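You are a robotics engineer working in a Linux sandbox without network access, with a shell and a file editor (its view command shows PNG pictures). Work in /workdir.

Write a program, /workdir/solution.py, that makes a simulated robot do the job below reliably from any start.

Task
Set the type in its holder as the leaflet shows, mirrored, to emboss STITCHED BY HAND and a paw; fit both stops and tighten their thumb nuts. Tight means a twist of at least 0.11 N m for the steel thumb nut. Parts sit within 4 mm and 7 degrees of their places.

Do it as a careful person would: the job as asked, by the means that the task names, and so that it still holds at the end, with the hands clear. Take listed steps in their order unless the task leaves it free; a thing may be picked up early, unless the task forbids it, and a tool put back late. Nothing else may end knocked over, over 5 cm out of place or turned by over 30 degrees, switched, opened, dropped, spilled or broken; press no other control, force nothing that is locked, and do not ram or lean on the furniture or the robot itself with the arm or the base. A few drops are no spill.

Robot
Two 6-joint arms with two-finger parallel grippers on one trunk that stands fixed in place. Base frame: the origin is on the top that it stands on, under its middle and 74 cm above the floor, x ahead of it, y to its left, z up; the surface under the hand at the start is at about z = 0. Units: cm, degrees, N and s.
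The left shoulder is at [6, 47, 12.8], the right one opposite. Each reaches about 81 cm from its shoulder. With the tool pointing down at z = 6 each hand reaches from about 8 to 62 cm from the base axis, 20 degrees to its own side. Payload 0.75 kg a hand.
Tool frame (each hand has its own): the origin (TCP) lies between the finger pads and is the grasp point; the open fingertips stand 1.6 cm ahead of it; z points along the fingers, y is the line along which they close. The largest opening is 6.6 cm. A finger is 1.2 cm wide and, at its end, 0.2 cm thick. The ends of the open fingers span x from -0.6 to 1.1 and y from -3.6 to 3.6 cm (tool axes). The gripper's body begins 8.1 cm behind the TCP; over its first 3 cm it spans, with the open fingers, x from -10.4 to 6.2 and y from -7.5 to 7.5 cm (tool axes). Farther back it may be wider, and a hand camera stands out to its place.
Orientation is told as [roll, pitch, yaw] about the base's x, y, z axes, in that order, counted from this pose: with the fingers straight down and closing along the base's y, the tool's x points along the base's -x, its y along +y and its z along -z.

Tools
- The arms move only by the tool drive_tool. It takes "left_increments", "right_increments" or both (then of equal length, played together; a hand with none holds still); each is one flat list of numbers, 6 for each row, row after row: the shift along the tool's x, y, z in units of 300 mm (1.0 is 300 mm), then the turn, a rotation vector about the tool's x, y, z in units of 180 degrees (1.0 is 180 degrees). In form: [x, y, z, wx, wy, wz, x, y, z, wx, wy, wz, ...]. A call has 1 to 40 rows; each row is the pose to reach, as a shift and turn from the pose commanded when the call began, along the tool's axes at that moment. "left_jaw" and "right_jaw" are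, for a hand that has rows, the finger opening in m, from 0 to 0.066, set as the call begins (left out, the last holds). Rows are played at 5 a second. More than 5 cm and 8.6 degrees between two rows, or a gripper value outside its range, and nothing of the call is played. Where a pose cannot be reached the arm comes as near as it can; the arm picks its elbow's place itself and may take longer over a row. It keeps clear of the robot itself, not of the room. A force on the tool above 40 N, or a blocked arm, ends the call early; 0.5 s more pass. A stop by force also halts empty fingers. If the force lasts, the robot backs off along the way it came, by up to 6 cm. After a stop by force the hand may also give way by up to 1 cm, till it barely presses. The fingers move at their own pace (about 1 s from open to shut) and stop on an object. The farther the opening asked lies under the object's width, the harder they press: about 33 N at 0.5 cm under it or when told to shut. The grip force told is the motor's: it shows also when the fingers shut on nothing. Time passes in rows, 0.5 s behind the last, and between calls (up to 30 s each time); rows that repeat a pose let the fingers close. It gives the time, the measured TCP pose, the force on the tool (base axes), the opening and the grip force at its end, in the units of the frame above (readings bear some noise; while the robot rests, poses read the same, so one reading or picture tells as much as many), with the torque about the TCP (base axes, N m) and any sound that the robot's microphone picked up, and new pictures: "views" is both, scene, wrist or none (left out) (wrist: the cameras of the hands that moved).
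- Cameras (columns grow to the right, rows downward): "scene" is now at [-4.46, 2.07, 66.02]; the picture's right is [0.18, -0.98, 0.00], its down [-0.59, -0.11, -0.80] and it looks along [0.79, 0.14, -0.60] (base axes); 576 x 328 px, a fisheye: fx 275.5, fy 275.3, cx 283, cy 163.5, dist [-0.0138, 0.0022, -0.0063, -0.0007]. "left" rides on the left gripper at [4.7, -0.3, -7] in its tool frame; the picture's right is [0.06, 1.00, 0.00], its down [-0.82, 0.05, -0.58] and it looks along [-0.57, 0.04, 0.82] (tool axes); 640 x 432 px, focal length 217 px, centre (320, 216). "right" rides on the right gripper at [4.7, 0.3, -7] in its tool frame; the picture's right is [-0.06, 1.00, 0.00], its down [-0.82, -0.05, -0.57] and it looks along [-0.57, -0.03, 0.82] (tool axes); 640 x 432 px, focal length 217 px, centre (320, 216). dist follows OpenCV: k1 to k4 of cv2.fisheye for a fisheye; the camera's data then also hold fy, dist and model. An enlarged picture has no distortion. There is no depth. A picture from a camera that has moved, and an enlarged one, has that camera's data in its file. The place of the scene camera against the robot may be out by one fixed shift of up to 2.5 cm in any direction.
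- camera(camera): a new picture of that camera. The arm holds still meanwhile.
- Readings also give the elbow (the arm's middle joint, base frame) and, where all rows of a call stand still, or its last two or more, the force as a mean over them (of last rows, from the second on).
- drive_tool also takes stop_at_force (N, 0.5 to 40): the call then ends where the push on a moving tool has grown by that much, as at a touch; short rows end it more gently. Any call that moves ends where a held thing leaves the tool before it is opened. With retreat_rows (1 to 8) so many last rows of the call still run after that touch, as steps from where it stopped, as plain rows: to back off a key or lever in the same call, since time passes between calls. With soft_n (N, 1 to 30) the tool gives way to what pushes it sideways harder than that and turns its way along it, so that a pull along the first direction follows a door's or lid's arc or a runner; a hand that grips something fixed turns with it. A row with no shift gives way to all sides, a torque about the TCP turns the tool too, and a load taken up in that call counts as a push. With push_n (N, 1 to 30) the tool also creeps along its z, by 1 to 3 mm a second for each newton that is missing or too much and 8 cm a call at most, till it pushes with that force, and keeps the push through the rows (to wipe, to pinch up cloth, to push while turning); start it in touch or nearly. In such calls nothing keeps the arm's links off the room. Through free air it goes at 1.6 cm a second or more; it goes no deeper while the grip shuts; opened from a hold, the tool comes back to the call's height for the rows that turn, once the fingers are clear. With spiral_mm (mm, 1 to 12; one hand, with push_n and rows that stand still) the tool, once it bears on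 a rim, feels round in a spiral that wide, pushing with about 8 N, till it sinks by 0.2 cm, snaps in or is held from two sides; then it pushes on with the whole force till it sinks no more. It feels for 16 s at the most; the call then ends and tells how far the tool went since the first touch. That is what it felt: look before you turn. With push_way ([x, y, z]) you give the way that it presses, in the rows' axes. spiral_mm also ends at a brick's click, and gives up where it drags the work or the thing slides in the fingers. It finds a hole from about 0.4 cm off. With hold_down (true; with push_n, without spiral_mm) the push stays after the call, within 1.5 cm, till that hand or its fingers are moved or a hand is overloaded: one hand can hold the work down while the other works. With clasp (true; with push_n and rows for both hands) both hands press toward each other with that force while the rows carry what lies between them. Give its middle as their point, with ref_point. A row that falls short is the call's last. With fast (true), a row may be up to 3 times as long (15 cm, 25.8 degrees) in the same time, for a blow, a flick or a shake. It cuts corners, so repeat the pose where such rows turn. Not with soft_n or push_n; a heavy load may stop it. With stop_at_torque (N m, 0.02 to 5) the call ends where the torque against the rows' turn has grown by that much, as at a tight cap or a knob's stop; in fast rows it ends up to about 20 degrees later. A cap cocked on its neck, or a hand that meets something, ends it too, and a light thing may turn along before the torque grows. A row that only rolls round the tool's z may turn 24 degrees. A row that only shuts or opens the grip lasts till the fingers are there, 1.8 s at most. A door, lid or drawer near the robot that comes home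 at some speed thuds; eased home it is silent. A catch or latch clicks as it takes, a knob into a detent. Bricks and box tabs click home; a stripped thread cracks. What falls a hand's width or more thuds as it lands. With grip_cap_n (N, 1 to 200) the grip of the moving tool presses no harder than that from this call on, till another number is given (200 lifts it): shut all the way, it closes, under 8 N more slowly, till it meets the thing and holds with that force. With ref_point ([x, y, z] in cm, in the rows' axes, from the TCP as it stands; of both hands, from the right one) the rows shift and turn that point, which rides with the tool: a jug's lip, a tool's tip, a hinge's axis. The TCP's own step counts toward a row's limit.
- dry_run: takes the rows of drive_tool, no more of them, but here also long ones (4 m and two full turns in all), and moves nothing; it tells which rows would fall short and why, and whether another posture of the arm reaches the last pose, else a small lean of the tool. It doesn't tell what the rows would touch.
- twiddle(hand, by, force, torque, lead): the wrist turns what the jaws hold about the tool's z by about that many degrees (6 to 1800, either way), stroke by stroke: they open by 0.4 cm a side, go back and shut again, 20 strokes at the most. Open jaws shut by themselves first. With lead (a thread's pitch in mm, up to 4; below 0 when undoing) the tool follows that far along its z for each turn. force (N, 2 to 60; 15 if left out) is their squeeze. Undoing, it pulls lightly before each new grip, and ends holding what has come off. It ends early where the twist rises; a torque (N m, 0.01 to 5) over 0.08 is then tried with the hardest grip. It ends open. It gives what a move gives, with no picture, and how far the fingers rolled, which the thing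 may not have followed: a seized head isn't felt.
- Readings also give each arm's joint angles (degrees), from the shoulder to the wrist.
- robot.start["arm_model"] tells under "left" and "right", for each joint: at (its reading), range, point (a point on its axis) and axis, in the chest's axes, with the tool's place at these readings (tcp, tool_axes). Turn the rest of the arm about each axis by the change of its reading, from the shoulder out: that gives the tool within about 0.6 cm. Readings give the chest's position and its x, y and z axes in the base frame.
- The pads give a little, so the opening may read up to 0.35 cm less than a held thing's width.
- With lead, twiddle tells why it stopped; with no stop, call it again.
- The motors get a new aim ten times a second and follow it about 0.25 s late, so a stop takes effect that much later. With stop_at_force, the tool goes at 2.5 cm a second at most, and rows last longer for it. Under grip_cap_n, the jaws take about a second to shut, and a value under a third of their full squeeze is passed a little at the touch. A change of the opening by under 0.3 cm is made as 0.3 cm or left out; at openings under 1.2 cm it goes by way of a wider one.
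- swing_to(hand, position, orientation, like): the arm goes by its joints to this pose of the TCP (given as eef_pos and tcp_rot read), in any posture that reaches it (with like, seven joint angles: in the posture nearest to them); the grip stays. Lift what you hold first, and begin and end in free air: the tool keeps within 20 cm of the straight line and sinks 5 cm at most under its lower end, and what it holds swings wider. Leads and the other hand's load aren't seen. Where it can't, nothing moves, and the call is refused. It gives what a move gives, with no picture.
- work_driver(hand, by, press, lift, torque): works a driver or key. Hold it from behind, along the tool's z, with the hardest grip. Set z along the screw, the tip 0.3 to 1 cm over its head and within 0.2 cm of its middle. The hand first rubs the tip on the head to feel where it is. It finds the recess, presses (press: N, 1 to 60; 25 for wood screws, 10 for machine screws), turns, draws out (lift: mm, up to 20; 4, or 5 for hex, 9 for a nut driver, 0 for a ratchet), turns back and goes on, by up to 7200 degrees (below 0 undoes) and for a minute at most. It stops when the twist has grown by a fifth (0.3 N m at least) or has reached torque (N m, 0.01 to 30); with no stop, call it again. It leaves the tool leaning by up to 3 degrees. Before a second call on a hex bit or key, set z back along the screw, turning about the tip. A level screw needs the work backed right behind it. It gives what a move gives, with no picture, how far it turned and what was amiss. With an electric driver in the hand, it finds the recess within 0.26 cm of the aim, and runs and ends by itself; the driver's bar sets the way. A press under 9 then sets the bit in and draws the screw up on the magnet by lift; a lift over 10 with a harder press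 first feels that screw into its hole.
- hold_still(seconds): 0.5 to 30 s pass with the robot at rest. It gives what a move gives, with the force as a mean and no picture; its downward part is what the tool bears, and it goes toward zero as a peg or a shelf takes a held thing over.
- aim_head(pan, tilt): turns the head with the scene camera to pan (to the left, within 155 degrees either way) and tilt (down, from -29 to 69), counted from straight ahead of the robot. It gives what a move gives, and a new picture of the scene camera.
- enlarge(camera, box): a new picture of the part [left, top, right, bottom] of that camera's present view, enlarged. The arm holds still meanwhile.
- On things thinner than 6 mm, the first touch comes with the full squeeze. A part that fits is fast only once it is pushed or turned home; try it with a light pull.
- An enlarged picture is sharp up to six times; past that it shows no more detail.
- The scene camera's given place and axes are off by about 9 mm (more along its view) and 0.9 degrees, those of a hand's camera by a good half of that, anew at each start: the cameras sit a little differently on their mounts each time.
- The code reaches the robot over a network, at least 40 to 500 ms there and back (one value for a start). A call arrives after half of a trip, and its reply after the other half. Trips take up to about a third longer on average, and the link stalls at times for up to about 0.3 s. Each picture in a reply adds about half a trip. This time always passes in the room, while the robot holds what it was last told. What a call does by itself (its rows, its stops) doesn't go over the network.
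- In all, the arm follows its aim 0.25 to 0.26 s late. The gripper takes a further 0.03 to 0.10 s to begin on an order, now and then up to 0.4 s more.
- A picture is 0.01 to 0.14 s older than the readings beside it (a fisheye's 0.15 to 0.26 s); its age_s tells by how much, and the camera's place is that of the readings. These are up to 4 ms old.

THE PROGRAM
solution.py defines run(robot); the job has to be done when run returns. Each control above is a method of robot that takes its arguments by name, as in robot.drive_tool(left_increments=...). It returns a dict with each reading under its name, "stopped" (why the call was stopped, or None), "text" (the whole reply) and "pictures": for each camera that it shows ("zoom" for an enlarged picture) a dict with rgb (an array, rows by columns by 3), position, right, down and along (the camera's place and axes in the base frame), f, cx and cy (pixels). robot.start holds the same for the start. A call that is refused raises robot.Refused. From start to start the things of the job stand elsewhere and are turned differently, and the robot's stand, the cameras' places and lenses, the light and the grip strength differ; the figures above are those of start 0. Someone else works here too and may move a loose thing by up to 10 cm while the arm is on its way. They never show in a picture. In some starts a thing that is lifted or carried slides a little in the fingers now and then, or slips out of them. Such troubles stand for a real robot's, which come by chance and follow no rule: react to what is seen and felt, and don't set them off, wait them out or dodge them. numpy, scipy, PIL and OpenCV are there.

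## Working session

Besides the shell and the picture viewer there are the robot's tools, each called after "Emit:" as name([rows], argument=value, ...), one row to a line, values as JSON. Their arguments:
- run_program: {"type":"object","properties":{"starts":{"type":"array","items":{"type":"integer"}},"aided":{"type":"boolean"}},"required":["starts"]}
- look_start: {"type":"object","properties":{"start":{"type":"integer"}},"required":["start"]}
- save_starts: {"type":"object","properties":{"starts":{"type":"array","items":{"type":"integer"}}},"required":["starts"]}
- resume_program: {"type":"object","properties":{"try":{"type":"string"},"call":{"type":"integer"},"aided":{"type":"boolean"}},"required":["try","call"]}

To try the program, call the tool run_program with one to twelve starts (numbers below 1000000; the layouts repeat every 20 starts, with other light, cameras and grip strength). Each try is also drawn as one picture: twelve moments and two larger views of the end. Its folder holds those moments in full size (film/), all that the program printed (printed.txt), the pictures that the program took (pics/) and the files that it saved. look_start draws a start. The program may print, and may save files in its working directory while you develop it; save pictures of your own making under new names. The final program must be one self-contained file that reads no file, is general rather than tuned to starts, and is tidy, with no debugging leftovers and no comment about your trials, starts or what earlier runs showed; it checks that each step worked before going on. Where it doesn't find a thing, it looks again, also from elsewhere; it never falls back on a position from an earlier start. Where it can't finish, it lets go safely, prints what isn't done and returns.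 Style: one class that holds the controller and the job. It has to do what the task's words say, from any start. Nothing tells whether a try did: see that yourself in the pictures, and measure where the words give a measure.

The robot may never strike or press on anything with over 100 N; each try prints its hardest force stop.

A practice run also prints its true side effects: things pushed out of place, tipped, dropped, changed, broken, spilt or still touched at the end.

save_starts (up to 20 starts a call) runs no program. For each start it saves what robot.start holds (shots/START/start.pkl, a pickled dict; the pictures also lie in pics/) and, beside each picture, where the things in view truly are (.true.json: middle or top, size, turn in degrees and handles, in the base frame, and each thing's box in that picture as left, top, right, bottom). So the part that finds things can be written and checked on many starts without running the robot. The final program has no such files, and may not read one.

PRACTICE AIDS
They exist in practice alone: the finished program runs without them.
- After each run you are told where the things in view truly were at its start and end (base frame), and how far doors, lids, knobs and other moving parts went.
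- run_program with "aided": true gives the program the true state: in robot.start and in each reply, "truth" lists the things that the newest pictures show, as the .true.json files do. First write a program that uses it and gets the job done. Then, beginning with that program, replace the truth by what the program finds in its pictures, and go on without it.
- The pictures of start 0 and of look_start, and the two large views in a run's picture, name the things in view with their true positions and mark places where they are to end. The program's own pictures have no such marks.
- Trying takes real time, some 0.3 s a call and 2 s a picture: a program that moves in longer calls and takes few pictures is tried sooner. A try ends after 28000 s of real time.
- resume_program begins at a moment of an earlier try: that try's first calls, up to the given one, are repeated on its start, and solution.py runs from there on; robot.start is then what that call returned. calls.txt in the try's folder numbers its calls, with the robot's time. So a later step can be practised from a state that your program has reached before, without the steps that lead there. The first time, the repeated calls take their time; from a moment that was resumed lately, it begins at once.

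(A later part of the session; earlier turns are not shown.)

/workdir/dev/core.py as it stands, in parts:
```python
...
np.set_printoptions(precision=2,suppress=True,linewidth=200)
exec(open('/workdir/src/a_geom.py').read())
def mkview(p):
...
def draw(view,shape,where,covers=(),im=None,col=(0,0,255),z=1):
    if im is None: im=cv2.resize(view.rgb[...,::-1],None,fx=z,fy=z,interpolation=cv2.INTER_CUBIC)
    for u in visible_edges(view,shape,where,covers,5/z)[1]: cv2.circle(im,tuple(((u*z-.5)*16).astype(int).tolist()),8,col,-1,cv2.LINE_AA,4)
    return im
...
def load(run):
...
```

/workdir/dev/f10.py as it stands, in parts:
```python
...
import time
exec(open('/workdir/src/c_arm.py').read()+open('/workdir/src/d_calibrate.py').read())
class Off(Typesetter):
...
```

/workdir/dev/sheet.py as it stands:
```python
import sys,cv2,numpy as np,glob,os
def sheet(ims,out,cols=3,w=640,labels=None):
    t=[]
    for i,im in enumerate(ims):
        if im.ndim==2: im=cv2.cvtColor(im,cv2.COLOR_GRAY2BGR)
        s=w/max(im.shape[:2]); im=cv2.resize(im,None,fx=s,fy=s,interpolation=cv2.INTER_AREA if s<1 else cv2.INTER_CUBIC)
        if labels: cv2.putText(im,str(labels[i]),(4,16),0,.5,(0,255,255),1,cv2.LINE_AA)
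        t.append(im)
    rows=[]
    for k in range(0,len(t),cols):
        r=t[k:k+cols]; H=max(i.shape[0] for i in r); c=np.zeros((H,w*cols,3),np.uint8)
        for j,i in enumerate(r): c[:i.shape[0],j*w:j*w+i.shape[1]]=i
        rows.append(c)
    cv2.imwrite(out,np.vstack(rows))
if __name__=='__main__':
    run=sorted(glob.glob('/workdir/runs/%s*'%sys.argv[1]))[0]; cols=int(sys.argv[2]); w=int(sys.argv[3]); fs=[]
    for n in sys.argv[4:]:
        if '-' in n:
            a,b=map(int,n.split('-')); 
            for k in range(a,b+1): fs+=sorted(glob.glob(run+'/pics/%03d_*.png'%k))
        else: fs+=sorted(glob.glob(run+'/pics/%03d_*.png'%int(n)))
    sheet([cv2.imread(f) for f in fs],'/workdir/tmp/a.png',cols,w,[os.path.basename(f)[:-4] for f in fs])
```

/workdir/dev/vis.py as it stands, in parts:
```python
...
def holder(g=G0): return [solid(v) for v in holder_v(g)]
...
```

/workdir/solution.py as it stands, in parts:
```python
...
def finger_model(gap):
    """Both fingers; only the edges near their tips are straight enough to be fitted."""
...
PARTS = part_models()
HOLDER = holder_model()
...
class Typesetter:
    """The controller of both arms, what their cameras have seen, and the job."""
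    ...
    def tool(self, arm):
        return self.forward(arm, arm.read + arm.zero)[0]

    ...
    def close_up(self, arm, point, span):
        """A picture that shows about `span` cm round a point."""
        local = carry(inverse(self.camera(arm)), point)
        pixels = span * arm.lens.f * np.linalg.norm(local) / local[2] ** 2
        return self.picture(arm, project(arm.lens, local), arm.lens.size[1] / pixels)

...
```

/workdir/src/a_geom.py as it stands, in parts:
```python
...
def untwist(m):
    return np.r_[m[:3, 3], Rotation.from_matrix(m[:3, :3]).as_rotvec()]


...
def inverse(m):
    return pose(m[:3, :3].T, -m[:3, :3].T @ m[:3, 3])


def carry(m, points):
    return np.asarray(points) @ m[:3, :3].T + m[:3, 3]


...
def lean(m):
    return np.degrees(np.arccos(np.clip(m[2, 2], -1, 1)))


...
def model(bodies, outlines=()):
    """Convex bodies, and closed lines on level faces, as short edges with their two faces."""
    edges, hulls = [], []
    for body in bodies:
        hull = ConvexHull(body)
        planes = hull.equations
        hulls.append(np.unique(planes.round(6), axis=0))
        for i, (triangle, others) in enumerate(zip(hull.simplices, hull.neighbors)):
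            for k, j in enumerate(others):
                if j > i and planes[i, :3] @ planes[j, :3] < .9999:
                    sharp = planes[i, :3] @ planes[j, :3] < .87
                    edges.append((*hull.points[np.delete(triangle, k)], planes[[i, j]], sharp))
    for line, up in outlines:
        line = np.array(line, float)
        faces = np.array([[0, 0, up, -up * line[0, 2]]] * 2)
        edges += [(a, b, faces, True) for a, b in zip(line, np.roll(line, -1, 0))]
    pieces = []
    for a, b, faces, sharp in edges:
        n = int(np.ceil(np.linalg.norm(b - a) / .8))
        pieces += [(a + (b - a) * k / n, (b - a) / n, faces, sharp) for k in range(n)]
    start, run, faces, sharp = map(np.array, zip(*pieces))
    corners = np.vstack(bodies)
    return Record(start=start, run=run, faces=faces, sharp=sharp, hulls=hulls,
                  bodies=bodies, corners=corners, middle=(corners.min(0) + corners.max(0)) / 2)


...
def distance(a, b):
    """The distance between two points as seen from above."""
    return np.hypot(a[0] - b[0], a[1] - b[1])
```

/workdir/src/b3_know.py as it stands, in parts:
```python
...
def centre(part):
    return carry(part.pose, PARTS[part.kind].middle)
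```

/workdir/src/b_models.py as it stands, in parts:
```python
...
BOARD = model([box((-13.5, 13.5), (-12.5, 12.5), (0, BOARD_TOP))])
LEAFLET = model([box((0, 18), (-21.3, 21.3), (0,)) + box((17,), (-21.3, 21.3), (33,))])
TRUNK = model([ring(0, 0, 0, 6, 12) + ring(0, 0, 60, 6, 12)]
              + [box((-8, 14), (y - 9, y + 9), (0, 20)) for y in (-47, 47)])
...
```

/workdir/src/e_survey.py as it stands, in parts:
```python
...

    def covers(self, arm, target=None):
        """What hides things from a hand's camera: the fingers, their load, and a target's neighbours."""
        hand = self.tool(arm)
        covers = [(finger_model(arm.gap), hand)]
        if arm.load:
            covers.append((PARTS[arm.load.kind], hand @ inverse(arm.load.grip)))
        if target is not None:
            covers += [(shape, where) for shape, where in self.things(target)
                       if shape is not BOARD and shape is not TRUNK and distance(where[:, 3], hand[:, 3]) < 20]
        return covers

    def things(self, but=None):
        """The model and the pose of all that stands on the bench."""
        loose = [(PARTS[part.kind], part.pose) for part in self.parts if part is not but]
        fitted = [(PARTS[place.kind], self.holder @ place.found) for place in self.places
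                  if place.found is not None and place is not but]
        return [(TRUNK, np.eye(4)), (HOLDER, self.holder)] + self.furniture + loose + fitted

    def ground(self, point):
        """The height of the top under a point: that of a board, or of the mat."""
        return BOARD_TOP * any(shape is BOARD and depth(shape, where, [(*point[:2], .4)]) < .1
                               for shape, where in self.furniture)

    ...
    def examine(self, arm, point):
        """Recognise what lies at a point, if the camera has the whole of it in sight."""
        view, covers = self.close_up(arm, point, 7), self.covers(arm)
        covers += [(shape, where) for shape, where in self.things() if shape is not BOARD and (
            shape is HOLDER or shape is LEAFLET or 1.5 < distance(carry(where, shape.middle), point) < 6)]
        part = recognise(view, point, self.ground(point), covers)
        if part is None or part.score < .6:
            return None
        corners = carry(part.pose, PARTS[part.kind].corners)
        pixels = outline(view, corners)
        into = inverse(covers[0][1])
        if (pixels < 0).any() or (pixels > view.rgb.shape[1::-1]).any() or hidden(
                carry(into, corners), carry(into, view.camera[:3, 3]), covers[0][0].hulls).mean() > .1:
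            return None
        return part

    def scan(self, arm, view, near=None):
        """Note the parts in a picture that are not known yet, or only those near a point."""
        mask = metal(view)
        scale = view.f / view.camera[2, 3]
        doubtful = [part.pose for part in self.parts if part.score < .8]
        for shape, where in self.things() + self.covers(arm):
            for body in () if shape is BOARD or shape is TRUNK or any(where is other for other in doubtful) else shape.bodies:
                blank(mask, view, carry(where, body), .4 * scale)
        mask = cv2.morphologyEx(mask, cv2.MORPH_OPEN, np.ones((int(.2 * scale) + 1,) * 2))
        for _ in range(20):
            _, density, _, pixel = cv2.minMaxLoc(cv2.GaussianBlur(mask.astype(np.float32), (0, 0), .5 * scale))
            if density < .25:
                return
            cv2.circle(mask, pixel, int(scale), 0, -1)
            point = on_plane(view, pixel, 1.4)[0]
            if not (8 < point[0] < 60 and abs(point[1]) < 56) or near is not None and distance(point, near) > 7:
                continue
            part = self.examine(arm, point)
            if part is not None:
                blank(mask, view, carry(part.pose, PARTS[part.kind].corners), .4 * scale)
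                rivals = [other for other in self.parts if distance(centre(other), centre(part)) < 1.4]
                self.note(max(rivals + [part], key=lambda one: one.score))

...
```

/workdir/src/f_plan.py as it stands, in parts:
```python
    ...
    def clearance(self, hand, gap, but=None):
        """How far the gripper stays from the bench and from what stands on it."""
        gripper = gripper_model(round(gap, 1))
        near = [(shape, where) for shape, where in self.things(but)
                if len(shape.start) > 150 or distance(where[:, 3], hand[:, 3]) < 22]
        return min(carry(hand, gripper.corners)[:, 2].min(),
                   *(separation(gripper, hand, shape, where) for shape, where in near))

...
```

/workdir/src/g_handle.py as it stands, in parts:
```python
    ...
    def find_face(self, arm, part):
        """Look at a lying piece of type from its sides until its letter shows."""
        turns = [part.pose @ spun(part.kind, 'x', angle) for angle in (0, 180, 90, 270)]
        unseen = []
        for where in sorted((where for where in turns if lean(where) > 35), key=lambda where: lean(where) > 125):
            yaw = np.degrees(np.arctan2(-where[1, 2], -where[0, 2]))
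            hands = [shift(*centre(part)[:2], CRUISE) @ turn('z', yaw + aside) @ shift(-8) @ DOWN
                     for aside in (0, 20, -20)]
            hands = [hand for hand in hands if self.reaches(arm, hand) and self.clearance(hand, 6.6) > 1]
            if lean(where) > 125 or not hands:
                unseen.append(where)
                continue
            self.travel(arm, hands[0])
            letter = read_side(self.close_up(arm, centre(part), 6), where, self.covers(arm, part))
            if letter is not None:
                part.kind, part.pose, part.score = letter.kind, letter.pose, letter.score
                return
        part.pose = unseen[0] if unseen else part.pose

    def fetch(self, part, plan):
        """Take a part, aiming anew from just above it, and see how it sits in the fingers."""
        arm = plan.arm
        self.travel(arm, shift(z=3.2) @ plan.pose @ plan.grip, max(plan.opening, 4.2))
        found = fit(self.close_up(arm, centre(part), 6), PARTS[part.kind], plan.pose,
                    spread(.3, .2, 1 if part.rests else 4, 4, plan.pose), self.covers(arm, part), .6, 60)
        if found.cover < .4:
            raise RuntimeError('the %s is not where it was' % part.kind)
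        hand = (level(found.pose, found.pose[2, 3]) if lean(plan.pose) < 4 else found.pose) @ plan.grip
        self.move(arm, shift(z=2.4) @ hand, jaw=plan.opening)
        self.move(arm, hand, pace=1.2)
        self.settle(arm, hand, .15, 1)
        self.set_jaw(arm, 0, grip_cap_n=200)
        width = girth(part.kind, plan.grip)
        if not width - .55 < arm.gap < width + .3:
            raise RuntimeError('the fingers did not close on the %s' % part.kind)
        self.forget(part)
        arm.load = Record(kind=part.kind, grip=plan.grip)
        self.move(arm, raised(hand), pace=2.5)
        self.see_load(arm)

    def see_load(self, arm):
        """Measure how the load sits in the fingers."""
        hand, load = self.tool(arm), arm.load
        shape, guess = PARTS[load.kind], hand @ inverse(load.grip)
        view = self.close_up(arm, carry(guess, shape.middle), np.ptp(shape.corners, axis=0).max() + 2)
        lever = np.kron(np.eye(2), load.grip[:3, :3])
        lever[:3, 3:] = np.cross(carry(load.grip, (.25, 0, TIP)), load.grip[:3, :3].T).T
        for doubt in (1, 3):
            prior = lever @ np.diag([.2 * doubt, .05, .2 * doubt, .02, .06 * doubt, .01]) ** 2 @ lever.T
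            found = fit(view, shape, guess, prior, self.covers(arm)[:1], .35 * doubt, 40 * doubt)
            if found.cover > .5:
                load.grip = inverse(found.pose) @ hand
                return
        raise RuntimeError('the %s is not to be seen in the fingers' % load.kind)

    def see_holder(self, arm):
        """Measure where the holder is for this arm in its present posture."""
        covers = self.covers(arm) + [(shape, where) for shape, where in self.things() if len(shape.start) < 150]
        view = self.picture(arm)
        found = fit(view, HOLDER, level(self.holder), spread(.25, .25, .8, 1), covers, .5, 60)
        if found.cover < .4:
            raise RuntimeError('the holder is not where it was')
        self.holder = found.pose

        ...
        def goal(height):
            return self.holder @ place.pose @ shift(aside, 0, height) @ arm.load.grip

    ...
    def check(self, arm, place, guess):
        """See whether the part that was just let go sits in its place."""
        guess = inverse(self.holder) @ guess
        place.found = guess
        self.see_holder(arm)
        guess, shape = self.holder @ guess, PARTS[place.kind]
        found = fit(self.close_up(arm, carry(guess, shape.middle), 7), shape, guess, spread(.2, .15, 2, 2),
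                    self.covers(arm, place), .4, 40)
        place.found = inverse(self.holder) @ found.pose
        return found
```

```bash
cd /workdir; python - <<'E'
def sub(f,a,b):
    s=open(f).read(); assert a in s,(f,a); open(f,'w').write(s.replace(a,b,1))
sub('src/a_geom.py','''    return Record(start=start, run=run, faces=faces, sharp=sharp, hulls=hulls,
                  bodies=bodies, corners=corners, middle=(corners.min(0) + corners.max(0)) / 2)''','''    return Record(start=start, run=run, faces=faces, sharp=sharp, hulls=hulls, bodies=bodies, corners=corners,
                  middle=(corners.min(0) + corners.max(0)) / 2, size=np.ptp(corners, axis=0))''')
s=open('src/a_geom.py').read()
s+='''

def around(things, point, reach):
    """Those of the things, each a model with its pose, that may come within reach of a point."""
    return [(shape, where) for shape, where in things
            if distance(carry(where, shape.middle), point) < reach + np.linalg.norm(shape.size) / 2]
'''
open('src/a_geom.py','w').write(s)
s=open('src/e_survey.py').read()
a=s.index('    def covers'); b=s.index('    def ground')
s=s[:a]+'''    def pieces(self, but=None):
        """The model and the pose of each part, loose or in its place."""
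        return ([(PARTS[part.kind], part.pose) for part in self.parts if part is not but]
                + [(PARTS[place.kind], self.holder @ place.found) for place in self.places
                   if place.found is not None and place is not but])

    def fixtures(self):
        return [(TRUNK, np.eye(4)), (HOLDER, self.holder)] + self.furniture

    def in_hand(self, arm):
        """What hides things from a hand's camera: the fingers and their load."""
        hand = self.tool(arm)
        held = [(PARTS[arm.load.kind], hand @ inverse(arm.load.grip))] if arm.load else []
        return [(finger_model(arm.gap), hand)] + held

    def covers(self, arm, point):
        """What may hide some of a part that lies at a point."""
        others = [(shape, where) for shape, where in self.pieces() if distance(carry(where, shape.middle), point) > .8]
        return self.in_hand(arm) + around(others + self.fixtures()[1:], point, 4)

'''+s[b:]
s=s.replace('''        view, covers = self.close_up(arm, point, 7), self.covers(arm)
        covers += [(shape, where) for shape, where in self.things() if shape is not BOARD and (
            shape is HOLDER or shape is LEAFLET or 1.5 < distance(carry(where, shape.middle), point) < 6)]
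''','''        view = self.close_up(arm, point, 7)
        covers = [(shape, where) for shape, where in self.covers(arm, point) if shape is not BOARD]
''').replace('self.things() + self.covers(arm)','self.fixtures() + self.pieces() + self.in_hand(arm)').replace("if shape is BOARD or shape is TRUNK or any(","if shape is BOARD or shape is TRUNK or any(")
open('src/e_survey.py','w').write(s)
sub('src/d_calibrate.py','self.covers(arm)','self.in_hand(arm)')
sub('src/f_plan.py','''        near = [(shape, where) for shape, where in self.things(but)
                if len(shape.start) > 150 or distance(where[:, 3], hand[:, 3]) < 22]
''','''        near = around(self.fixtures() + self.pieces(but), hand[:, 3], 20)
''')
f='src/g_handle.py'
sub(f,'where, self.covers(arm, part))','where, self.covers(arm, centre(part)))')
sub(f,'self.covers(arm, part), .6, 60)','self.covers(arm, centre(part)), .6, 60)')
sub(f,'np.ptp(shape.corners, axis=0).max() + 2','shape.size.max() + 2')
sub(f,'self.covers(arm)[:1]','self.in_hand(arm)[:1]')
sub(f,'covers = self.covers(arm) + [(shape, where) for shape, where in self.things() if len(shape.start) < 150]','covers = self.in_hand(arm) + around(self.pieces(), self.holder[:, 3], 12)')
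sub(f,'self.covers(arm, place), .4, 40)','self.covers(arm, carry(guess, shape.middle)), .4, 40)')
E
cat > dev/build.py <<'E'
import sys
parts='_head a_geom b_models b2_see b3_know b4_hold c_arm d_calibrate e_survey f_plan g_handle h_job'.split()
s=''.join(open('/workdir/src/%s.py'%p).read() for p in parts)
if len(sys.argv)>1 and sys.argv[1]=='final':
    s+='\n\ndef run(robot):\n    Typesetter(robot).run()\n'
else:
    s+='\n\nOPT=dict(%s)\n'%','.join(sys.argv[1:])+open('/workdir/dev/harness.py').read()
compile(s,'solution.py','exec')
open('/workdir/solution.py','w').write(s)
E
cat > dev/harness.py <<'E'

import pickle, time, traceback, sys, glob
np.set_printoptions(precision=2, suppress=True, linewidth=200)
class Proxy:
    def __init__(s, robot): s.r = robot; s.start = robot.start; s.n = 0; s.clock = 0; s.Refused = robot.Refused; s.last = robot.start; s.truth = {}
    def __getattr__(s, name):
        def call(**kw):
            s.n += 1
            r = getattr(s.r, name)(**kw); s.clock = r.get('clock', s.clock)
            if 'left_force' in r: s.last = r
            if r.get('stopped'): say('STOP', name, r['stopped'])
            if 'sound' in r['text'] or 'heard' in r['text']: say('SOUND', [l for l in r['text'].split('\n') if 'sound' in l or 'heard' in l])
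            s.seen = r.get('truth')
            return r
        return call
D = None
def say(*a, loud=False):
    line = '%4d %5.0f ' % (D.robot.n, D.robot.clock) + ' '.join(str(x) for x in a)
    open('trace.txt', 'a').write(line + '\n')
    if loud: sys.stdout.write(line + '\n')
def print(*a): say(*a, loud=True)
def p6(m):
    v = untwist(m); return np.r_[v[:3], np.degrees(v[3:])]
_fit = fit
def fit(view, shape, guess, prior, covers=(), reach=.4, tries=24):
    f = _fit(view, shape, guess, prior, covers, reach, tries)
    if hasattr(view, 'entry'):
        name = next((k for k, v in PARTS.items() if v is shape), 'holder' if shape is HOLDER else None)
        if name: view.entry['fits'].append((name, guess, f.pose, f.cover))
    D.lastfit = f; return f
class Dev(Typesetter):
    def __init__(s, robot):
        global D; D = s
        s.log = []; s.moves = []; s.states = {}; s.truth = robot.start.get('truth'); s.robot = Proxy(robot)
        if OPT.get('resume'):
            run, call = OPT['resume']
            s.__dict__.update(pickle.loads(pickle.load(open(glob.glob('/workdir/runs/' + run)[0] + '/log.pkl', 'rb'))['states'][call])); s.robot.n = call
            s.furniture = [(dict(L=LEAFLET, B=BOARD)[k], w) for k, w in s.furniture]
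        else: super().__init__(s.robot)
    def prepare(s):
        if not OPT.get('resume'): super().prepare(); say('parts', [(p.kind, round(p.score, 2), round(lean(p.pose))) for p in s.parts])
        if OPT.get('only'): s.places = [p for i, p in enumerate(s.places) if i in OPT['only']]
    def advance(s, place):
        d = {k: v for k, v in s.__dict__.items() if k not in ('log', 'moves', 'states', 'robot', 'sightings', 'lastfit')}
        d['furniture'] = [('L' if k is LEAFLET else 'B', w) for k, w in s.furniture]; d['sightings'] = []
        s.states[s.robot.n] = pickle.dumps(d); say('== advance', place.kind); s.dump()
        super().advance(place)
    def picture(s, arm, middle=None, zoom=1.):
        v = super().picture(arm, middle, zoom); fr = sys._getframe(1)
        while fr.f_code.co_name in ('close_up', 'picture', '<listcomp>'): fr = fr.f_back
        v.entry = dict(tag=fr.f_code.co_name, by=fr.f_back.f_code.co_name, n=s.robot.n, jpg=cv2.imencode('.jpg', v.rgb, [1, 95])[1], f=v.f, centre=v.centre, camera=v.camera, arm=arm.name, read=arm.read, gap=arm.gap, tool=s.tool(arm), fits=[], truth=s.robot.seen, holder=s.holder)
        s.log.append(v.entry); return v
    def move(s, arm, *goals, **kw):
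        super().move(arm, *goals, **kw); s.moves.append((arm.name, (s.tool(arm) - goals[-1])[:3, 3], arm.bias.copy(), arm.slack.copy()))
        if kw.get('touching'): say('  touch: miss(holder axes)', s.holder[:3, :3].T @ s.moves[-1][1], 'F', s.robot.last[arm.name + '_force'])
    def examine(s, arm, point):
        p = super().examine(arm, point); s.log[-1].update(point=point, ground=s.ground(point), result=p and dict(p.__dict__))
        say('  examine', point, p and (p.kind, round(p.score, 2), round(lean(p.pose)), p.rests, centre(p))); return p
    def inspect(s, part):
        p = super().inspect(part); say(' inspect', part.kind, '->', p and (p.kind, round(p.score, 2), round(lean(p.pose)), centre(p))); return p
    def plan(s, part, place):
        t = time.process_time(); p = super().plan(part, place)
        say(' plan', p.arm.name, 'tilt %.0f' % (180 - lean(p.pose @ p.grip)), 'room %.2f open %.1f' % (p.room, p.opening), 'goal', None if p.goal is None else (p.goal[:3, 3], round(lean(p.goal))), 'cpu %.1f' % (time.process_time() - t)); return p
    def see_load(s, arm):
        g = arm.load.grip; super().see_load(arm); say('  load', p6(g @ inverse(arm.load.grip)), 'c%.2f gap %.2f' % (s.lastfit.cover, arm.gap))
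    def see_holder(s, arm):
        h = s.holder; super().see_holder(arm); say('  holder', p6(inverse(h) @ s.holder), 'c%.2f' % s.lastfit.cover, 'z %.2f lean %.1f' % (s.holder[2, 3], lean(s.holder)))
    def check(s, arm, place, guess):
        f = super().check(arm, place, guess); say(' check', place.kind, p6(inverse(place.pose) @ place.found) if place.found is not None else None, 'c%.2f' % s.lastfit.cover); return f
    def dump(s):
        pickle.dump(dict(log=s.log, moves=s.moves, arms=s.arms, holder=s.holder, truth=s.truth, states=s.states), open('log.pkl', 'wb'))
def run(robot):
    t0 = time.time(); d = Dev(robot)
    try: d.run()
    except Exception: print(traceback.format_exc()[-900:])
    finally: d.dump(); print('real', round(time.time() - t0), 'cpu', round(time.process_time()))
E
python dev/build.py "only=(0,1,2,16,18)"; python -c "import solution"; head -20 runs/012_start31/calls.txt | cut -c1-200
```

```text
1 1.6 s swing_to
2 3.1 s swing_to
3 5.0 s swing_to
4 5.1 s camera
5 5.2 s enlarge
6 6.4 s drive_tool
7 7.5 s hold_still
8 7.5 s enlarge
9 8.7 s drive_tool
10 9.8 s hold_still
11 9.8 s enlarge
12 10.9 s drive_tool
13 11.9 s hold_still
14 12.0 s enlarge
15 13.2 s drive_tool
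16 13.3 s camera
17 13.4 s enlarge
18 14.9 s drive_tool
19 15.0 s enlarge
20 18.2 s drive_tool
```

Emit:
run_program(starts=[19,6], aided=true)

```text
start 19: the program ran to its end; ended at 486 s after 257 calls; force stops 0; side effects: none; picture: runs/013_start19/film.png
truly, at the start (base frame, cm): type holder middle [29.4, 0.4, 1.4], turned 10.0 degrees; letter s block middle [31.1, -16.3, 2.0], turned 139.0 degrees; letter t block middle [44.9, 33.0, 2.0], turned 53.0 degrees; letter i block middle [44.7, -30.9, 2.0], turned 89.0 degrees; letter t block middle [45.3, 39.7, 1.0], turned -2.0 degrees; letter c block middle [45.5, 17.0, 2.0], turned 100.0 degrees; letter e block middle [35.1, 35.5, 2.0], turned -91.0 degrees; letter d block middle [37.4, -21.7, 2.0], turned 100.0 degrees; letter b block middle [32.2, -21.8, 2.0], turned -112.0 degrees; letter y block middle [33.6, 16.5, 2.0], turned 6.0 degrees; space block middle [45.9, 28.0, 1.7], turned -62.0 degrees; letter h block middle [42.3, -27.8, 2.0], turned -177.0 degrees; letter a block middle [30.3, -37.7, 2.0], turned 67.0 degrees; letter n block middle [29.3, 19.3, 2.0], turned -163.0 degrees; letter d block middle [31.0, -30.6, 2.0], turned 57.0 degrees; paw block middle [45.6, 21.4, 2.0], turned -37.0 degrees
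truly, at the end (base frame, cm): type holder middle [29.1, 0.4, 1.4], turned 9.0 degrees; letter s block middle [36.1, 3.8, 2.0], turned 9.0 degrees; letter t block middle [34.6, 3.5, 2.0], turned 9.0 degrees; letter i block middle [33.4, 3.3, 2.0], turned -171.0 degrees; letter t block middle [45.3, 39.7, 1.0], turned -2.0 degrees; letter c block middle [45.5, 17.0, 2.0], turned 100.0 degrees; letter h block middle [44.5, -36.8, 2.0], turned -120.0 degrees; letter e block middle [35.1, 35.5, 2.0], turned -91.0 degrees; letter d block middle [37.4, -21.7, 2.0], turned 100.0 degrees; letter b block middle [32.2, -21.8, 2.0], turned -112.0 degrees; letter y block middle [33.6, 16.5, 2.0], turned 6.0 degrees; letter h block middle [42.3, -27.8, 2.0], turned -177.0 degrees; letter a block middle [30.3, -37.7, 2.0], turned 67.0 degrees; letter n block middle [29.3, 19.3, 2.0], turned -163.0 degrees; letter d block middle [31.0, -30.6, 2.0], turned 57.0 degrees; paw block middle [45.6, 21.4, 2.0], turned -37.0 degrees
 251   416 clock: 415.9
left_eef_pos: [22.14, 1.4, 4.64]
left_tcp_rot: [-3.4, 0.3, 136.8]
left_force: [1.6, -4.0, 1.3]
left_mean force: [1.45, -4.31, 1.65]
left_wrist_torque: [0.28, 0.0, 0.0]
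left_finger_gap: 5.04
left_finger_force: 0.2
left_joint angles: [71.8, 31.6, 0.0, 79.3, -3.4, 70.5, -150.3]
left_elbow: [12.49, 27.29, 35.2]
right_eef_pos: [26.06, -38.43, 22.59]
right_tcp_rot: [-1.8, -0.9, 2.7]
right_force: [0.1, 0.2, 0.1]
right_mean force: [0.55, 0.23, 0.13]
right_wrist_torque: [-0.01, -0.03, -0.01]
right_finger_gap: 2.72
right_finger_force: 0.1
right_joint angles: [24.9, -26.9, 0.0, 116.3, -2.0, 90.5, 22.2]
right_elbow: [-1.52, -50.51, 42.3]
chest position: [-0.01, -0.0, 12.79]
chest axes: [[1.0, 0.0, 0.0], [0.0, 1.0, 0.0], [0.0, 0.0, 1.0]]
head pan, tilt: [-21.4, 43.9]
fingers rolled: 470.0
strokes: 8
 252   476 clock: 476.0
left_eef_pos: [22.05, 1.43, 3.3]
left_tcp_rot: [-2.6, 3.9, -169.8]
left_force: [-1.6, 7.1, -2.6]
left_mean force: [-1.5, 4.79, -1.01]
left_wrist_torque: [-0.23, -0.18, -0.07]
left_finger_gap: 6.56
left_finger_force: 0.1
left_joint angles: [72.3, 33.0, 0.0, 79.6, -4.5, 69.5, -95.8]
left_elbow: [12.49, 26.71, 34.7]
right_eef_pos: [26.04, -38.44, 22.63]
right_tcp_rot: [-1.8, -1.0, 2.7]
right_force: [0.3, -0.1, -0.8]
right_mean force: [0.14, 0.2, -0.16]
right_wrist_torque: [0.01, 0.0, 0.01]
right_finger_gap: 2.72
right_finger_force: 0.1
right_joint angles: [24.9, -27.0, 0.0, 116.3, -2.0, 90.5, 22.2]
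right_elbow: [-1.5, -50.51, 42.2]
chest position: [-0.01, -0.0, 12.79]
chest axes: [[1.0, 0.0, 0.0], [0.0, 1.0, 0.0], [0.0, 0.0, 1.0]]
head pan, tilt: [-21.4, 43.9]
fingers rolled: 27.0
strokes: 2
stopped: the twist at the wrist rose to the torque asked for
 257   486 real 337 cpu 24

start 6: the program ran to its end; ended at 165 s after 132 calls; force stops 0; side effects: none; picture: runs/013_start6/film.png
truly, at the start (base frame, cm): type holder middle [31.4, 0.8, 1.4], turned -13.0 degrees; letter s block middle [40.1, -15.0, 2.0], turned -61.0 degrees; letter t block middle [38.1, 16.3, 2.0], turned -94.0 degrees; letter i block middle [27.1, -26.9, 2.0], turned 158.0 degrees; letter t block middle [36.7, 36.9, 2.0], turned 122.0 degrees; letter c block middle [41.1, 12.1, 2.0], turned 130.0 degrees; letter h block middle [41.2, -25.9, 2.0], turned -34.0 degrees; letter e block middle [31.6, 32.7, 2.0], turned 163.0 degrees; letter d block middle [41.0, -38.5, 2.0], turned 110.0 degrees; letter b block middle [31.5, -32.1, 2.0], turned 125.0 degrees; letter y block middle [39.4, 32.7, 2.0], turned 11.0 degrees; space block middle [33.7, 12.4, 1.7], turned -132.0 degrees; letter h block middle [36.2, -42.5, 1.0], turned -172.0 degrees; letter a block middle [35.9, -36.1, 2.0], turned 140.0 degrees; letter n block middle [38.3, 26.9, 2.0], turned -176.0 degrees; letter d block middle [32.7, -15.6, 2.0], turned 137.0 degrees
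truly, at the end (base frame, cm): type holder middle [31.4, 0.8, 1.4], turned -13.0 degrees; letter s block middle [39.6, -14.9, 2.0], turned -61.0 degrees; letter t block middle [38.1, 16.3, 2.0], turned -94.0 degrees; letter i block middle [27.1, -26.9, 2.0], turned 158.0 degrees; letter t block middle [36.7, 36.9, 2.0], turned 122.0 degrees; letter c block middle [41.1, 12.1, 2.0], turned 130.0 degrees; letter h block middle [41.2, -25.9, 2.0], turned -34.0 degrees; letter e block middle [31.6, 32.7, 2.0], turned 163.0 degrees; letter d block middle [41.0, -38.5, 2.0], turned 110.0 degrees; letter b block middle [31.5, -32.1, 2.0], turned 125.0 degrees; letter y block middle [39.4, 32.7, 2.0], turned 11.0 degrees; space block middle [33.7, 12.4, 1.7], turned -132.0 degrees; letter h block middle [36.2, -42.5, 1.0], turned -172.0 degrees; letter a block middle [35.9, -36.1, 2.0], turned 140.0 degrees; letter n block middle [38.3, 26.9, 2.0], turned -176.0 degrees; letter d block middle [32.7, -15.6, 2.0], turned 137.0 degrees
 131   163 Setback: the S is not to be seen in the fingers
 132   164  1410, in run
    self.recover()
    ~~~~~~~~~~~~^^
  File "solution.py", line 1396, in recover
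    self.regain(arm)
    ~~~~~~~~~~~^^^^^
  File "solution.py", line 1333, in regain
    self.move(arm, raised(self.tool(arm)), pace=2, touching=True)
    ~~~~~~~~~^^^^^^^^^^^^^^^^^^^^^^^^^^^^^^^^^^^^^^^^^^^^^^^^^^^^
  File "solution.py", line 1468, in move
    super().move(arm, *goals, **kw); s.moves.append((arm.name, (s.tool(arm) - goals[-1])[:3, 3], arm.bias.copy(), arm.slack.copy()))
    ~~~~~~~~~~~~^^^^^^^^^^^^^^^^^^^
  File "solution.py", line 818, in move
    self.play(arm, aims[1:], jaw)
    ~~~~~~~~~^^^^^^^^^^^^^^^^^^^^
  File "solution.py", line 837, in play
    raise RuntimeError('the %s arm was stopped: %s' % (arm.name, reply['stopped']))
RuntimeError: the right arm was stopped: stopped in row 1 (right hand): the held thing left the tool; the commanded pose is now the measured one

 132   164 real 115 cpu 22
```

```bash
cd /workdir; wc -l solution.py; for s in 19 6; do echo "--- $s"; grep -E '^ *[0-9]+ +[0-9]+ ' runs/013_start$s/trace.txt | awk 'f||/parts/{f=1;print}' | cut -c1-330; done
```

```text
1490 solution.py
--- 19
 113   153 parts [('stop', np.float64(1.03), 2), ('E', np.float64(1.11), 0), (1.5, np.float64(1.03), 90), ('paw', np.float64(1.11), 1), ('space', np.float64(1.19), 0), ('nut', np.float64(0.91), 0), ('T', np.float64(1.13), 1), ('C', np.float64(1.18), 1), ('Y', np.float64(1.2), 0), ('N', np.float64(1.12), 1), ('stop', np.float64(1
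 113   153 == advance S
 115   156   examine [ 31.51 -16.36   1.9 ] ('S', np.float64(1.11), 0, True, array([ 31.67, -16.22,   2.03]))
 116   156  inspect S -> ('S', np.float64(1.11), 0, array([ 31.67, -16.22,   2.03]))
 116   156  plan right tilt 0 room 0.36 open 2.7 goal (array([14., -6.,  0.]), 0) cpu 0.2
 123   166   load [-0.01 -0.09  0.06  0.87  0.43 -0.46] c0.84 gap 1.40
 125   170   load [-0.   -0.    0.   -0.09  0.04 -0.02] c0.84 gap 1.40
 127   173   touch: miss(holder axes) [-0.07 -0.06 -0.03] F [-1.5, -1.0, 8.8]
 129   176 == advance S
 131   177   examine [13.94 -6.08  1.05] ('S', np.float64(1.01), 1, True, array([13.92, -6.09,  1.09]))
 132   177  inspect S -> ('S', np.float64(1.01), 1, array([13.92, -6.09,  1.09]))
 132   177  plan left tilt 1 room 0.36 open 3.2 goal None cpu 0.0
 140   192   load [-0.03  0.01  0.13  0.31 -0.29 -0.04] c0.88 gap 1.88
 142   196   load [ 0.    0.    0.    0.01 -0.04 -0.02] c0.88 gap 1.88
 143   196   holder [ 0.03  0.01  0.18 -0.04  0.14 -0.45] c0.61 z 0.18 lean 0.1
 145   199   load [-0.   -0.   -0.   -0.03 -0.    0.03] c0.89 gap 1.88
 146   199   holder [-0.03  0.06 -0.09 -0.03 -0.16 -0.03] c0.58 z 0.09 lean 0.1
 149   203   touch: miss(holder axes) [-0.08 -0.01 -0.11] F [2.0, -2.9, 5.3]
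 150   205   touch: miss(holder axes) [-0.14  0.07 -0.08] F [-11.2, 14.1, -1.3]
 153   208   holder [-0.    0.05 -0.14 -0.13  0.32  0.13] c0.60 z -0.05 lean 0.4
 154   208  check S [-0.08  0.01  0.02 -0.29  0.08 -0.14] c0.91
 154   208 == advance T
 156   216   examine [45.02 33.16  1.79] ('T', np.float64(1.1), 1, True, array([45.24, 33.22,  1.83]))
 157   216  inspect T -> ('T', np.float64(1.1), 1, array([45.24, 33.22,  1.83]))
 157   216  plan left tilt 1 room 0.36 open 3.2 goal None cpu 0.0
 164   230   load [-0.07 -0.    0.16 -0.07 -0.77  0.02] c0.82 gap 1.88
 166   234   load [-0.    0.   -0.01 -0.01 -0.05  0.03] c0.84 gap 1.88
 167   234   holder [-0.18 -0.07  0.08 -0.47  0.14  0.11] c0.64 z 0.04 lean 0.8
 169   237   load [ 0.   -0.    0.01 -0.01  0.06 -0.05] c0.81 gap 1.88
 170   237   holder [ 0.03 -0.05 -0.01  0.15 -0.12  0.19] c0.56 z 0.02 lean 0.6
 173   241   touch: miss(holder axes) [-0.02 -0.05  0.02] F [3.3, -7.6, 14.4]
 174   243   touch: miss(holder axes) [-0.   -0.06  0.01] F [-13.2, 18.3, 1.3]
 177   246   holder [ 0.01  0.03 -0.09  0.02 -0.1  -0.37] c0.63 z -0.06 lean 0.5
 178   246  check T [ 0.05 -0.03  0.07  0.47 -0.39 -0.06] c0.81
 178   246 == advance I
 181   256   examine [ 45.02 -30.85   2.04] ('I', np.float64(1.09), 0, True, array([ 45.15, -30.88,   2.12]))
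 182   256  inspect I -> ('I', np.float64(1.09), 0, array([ 45.15, -30.88,   2.12]))
 182   256  plan right tilt 0 room 0.36 open 3.2 goal None cpu 0.0
 190   270   load [-0.1   0.02 -0.12  0.73 -0.72 -0.2 ] c0.79 gap 1.88
 192   276   load [-0.01 -0.   -0.    0.06  0.09 -0.13] c0.81 gap 1.88
 193   276   holder [ 0.09  0.    0.01  0.02 -0.09  0.03] c0.64 z -0.05 lean 0.5
 195   279   load [-0.06 -0.   -0.   -0.12  1.64  0.06] c0.65 gap 1.88
 196   279   holder [ 0.01 -0.05  0.09  0.4  -0.12  0.33] c0.66 z 0.04 lean 0.1
 199   283   touch: miss(holder axes) [-0.02 -0.04 -0.07] F [-2.2, -6.2, 4.7]
 200   285   touch: miss(holder axes) [-0.07  0.03 -0.07] F [-11.4, -21.0, -0.7]
 203   287   holder [-0.01  0.05 -0.05 -0.19 -0.08 -0.27] c0.64 z -0.01 lean 0.3
 204   287  check I [0.05 0.02 0.13 0.5  0.15 0.46] c0.64
 204   287 == advance stop
 206   296   examine [ 26.84 -23.63   1.56] ('stop', np.float64(0.95), 1, True, array([ 27.01, -23.53,   1.51]))
 207   296  inspect stop -> ('stop', np.float64(0.95), 1, array([ 27.01, -23.53,   1.51]))
 207   296  plan right tilt 1 room 0.36 open 3.1 goal None cpu 0.0
 214   308   load [-0.07  0.01 -0.    0.08  0.68 -0.3 ] c0.76 gap 1.84
 216   313   load [-0.01  0.    0.01  0.13  0.08 -0.03] c0.78 gap 1.84
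 217   313   holder [ 0.15 -0.06 -0.11  0.26 -0.2   0.27] c0.64 z -0.12 lean 0.3
 219   315   load [-0.    0.    0.01  0.06  0.06  0.1 ] c0.80 gap 1.84
 220   315   holder [ 0.02 -0.01 -0.01 -0.13  0.08 -0.04] c0.66 z -0.13 lean 0.2
 223   320   touch: miss(holder axes) [-0.08  0.1  -0.12] F [2.5, 2.3, 4.2]
 224   320   load [-0.   -0.    0.01 -0.04  0.08 -0.08] c0.78 gap 1.84
 225   322   touch: miss(holder axes) [ 0.04 -0.03  0.15] F [-2.4, 0.1, 7.5]
 228   325   holder [-0.03  0.01 -0.07 -0.06  0.14 -0.02] c0.71 z -0.20 lean 0.2
 229   325  check stop [-0.   -0.06  0.24 -0.32  0.48  0.21] c0.74
 229   325 == advance nut
 232   332   examine [41.78 23.13  1.1 ] ('nut', np.float64(1.06), 0, True, array([42.14, 23.19,  1.24]))
 233   332  inspect nut -> ('nut', np.float64(1.06), 0, array([42.14, 23.19,  1.24]))
 233   332  plan left tilt 0 room 0.18 open 2.6 goal None cpu 0.1
 240   342   load [-0.03  0.01 -0.04  0.05  0.65  0.01] c0.61 gap 1.84
 242   346   load [-0.03 -0.02  0.07 -0.28 -0.11 -0.05] c0.56 gap 1.84
 243   346   holder [-0.09 -0.14  0.21  0.17  0.15 -0.06] c0.71 z 0.01 lean 0.1
 245   349   load [ 0.    0.01 -0.01  0.3   0.02 -0.03] c0.58 gap 1.84
 246   349   holder [ 0.02 -0.   -0.03  0.18 -0.01  0.03] c0.70 z -0.02 lean 0.2
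 249   353   touch: miss(holder axes) [-0.01  0.1   0.03] F [1.4, -2.1, 4.5]
 250   353   load [-0.01  0.    0.    0.34  0.56  0.01] c0.63 gap 1.88
 251   416 clock: 415.9
 252   476 STOP twiddle the twist at the wrist rose to the torque asked for
 252   476 clock: 476.0
 253   478   touch: miss(holder axes) [-0.03 -0.31  0.79] F [-0.2, 1.1, -6.7]
 255   479   holder [-0.45  0.07  0.01 -0.67 -0.44 -0.22] c0.81 z -0.01 lean 0.6
 256   479  check nut [-0.07 -0.06 -0.03 -0.85 -1.34 -0.1 ] c0.40
 257   486 real 337 cpu 24
--- 6
 120   143 parts [('stop', np.float64(1.1), 1), ('N', np.float64(0.84), 1), ('Y', np.float64(1.17), 0), ('T', np.float64(1.15), 0), ('paw', np.float64(1.07), 1), ('E', np.float64(1.11), 0), ('T', np.float64(1.14), 0), ('C', np.float64(1.14), 0), ('nut', np.float64(1.1), 0), ('space', np.float64(1.02), 0), ('stop', np.float64(1.1
 120   143 == advance S
 122   146   examine [ 40.37 -15.     1.86] ('S', np.float64(1.17), 0, True, array([ 40.44, -14.88,   1.93]))
 123   146  inspect S -> ('S', np.float64(1.17), 0, array([ 40.44, -14.88,   1.93]))
 123   146  plan right tilt 0 room 0.36 open 2.7 goal (array([14., -6.,  0.]), 0) cpu 0.2
 131   163 Setback: the S is not to be seen in the fingers
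 132   164 STOP drive_tool stopped in row 1 (right hand): the held thing left the tool; the commanded pose is now the measured one
 132   164  1410, in run
 132   164 real 115 cpu 22
```

```bash
cd /workdir/dev; cat > show.py <<'E'
"""show.py RUN n0 n1 [cols w] [tags]: logged pictures between two calls with the fits drawn"""
from core import *
D=pickle.load(open(glob.glob('/workdir/runs/%s'%sys.argv[1])[0]+'/log.pkl','rb'))
n0,n1=int(sys.argv[2]),int(sys.argv[3]); cols,w=(int(sys.argv[4]),int(sys.argv[5])) if len(sys.argv)>5 else (4,480); tags=sys.argv[6:]
ims=[];lab=[]
for l in D['log']:
    if n0<=l['n']<=n1 and (not tags or l['tag'] in tags):
        v=Record(rgb=cv2.imdecode(l['jpg'],1),f=l['f'],centre=l['centre'],camera=l['camera'],blurred={})
        im=v.rgb[...,::-1].copy(); t=''
        if l.get('result'): r=l['result']; draw(v,PARTS[r['kind']],r['pose'],im=im); t='%s %.2f'%(r['kind'],r['score'])
        elif l['fits'] and l['tag']!='examine':
            name,g,p,c=l['fits'][-1] if l['tag']!='find_face' else max(l['fits'],key=lambda f:f[3]); draw(v,HOLDER if name=='holder' else PARTS[name],p,im=im); t='%s %.2f'%(name,c)
        ims.append(im); lab.append('%d %s %s'%(l['n'],l['tag'],t))
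sheet(ims,'/workdir/tmp/a.png',cols,w,lab); print(len(ims))
E
python show.py 013_start6 120 135 3 560; cp ../tmp/a.png ../tmp/b.png; python show.py 013_start19 120 260 6 320 see_load see_holder check
```

```text
5
39
```

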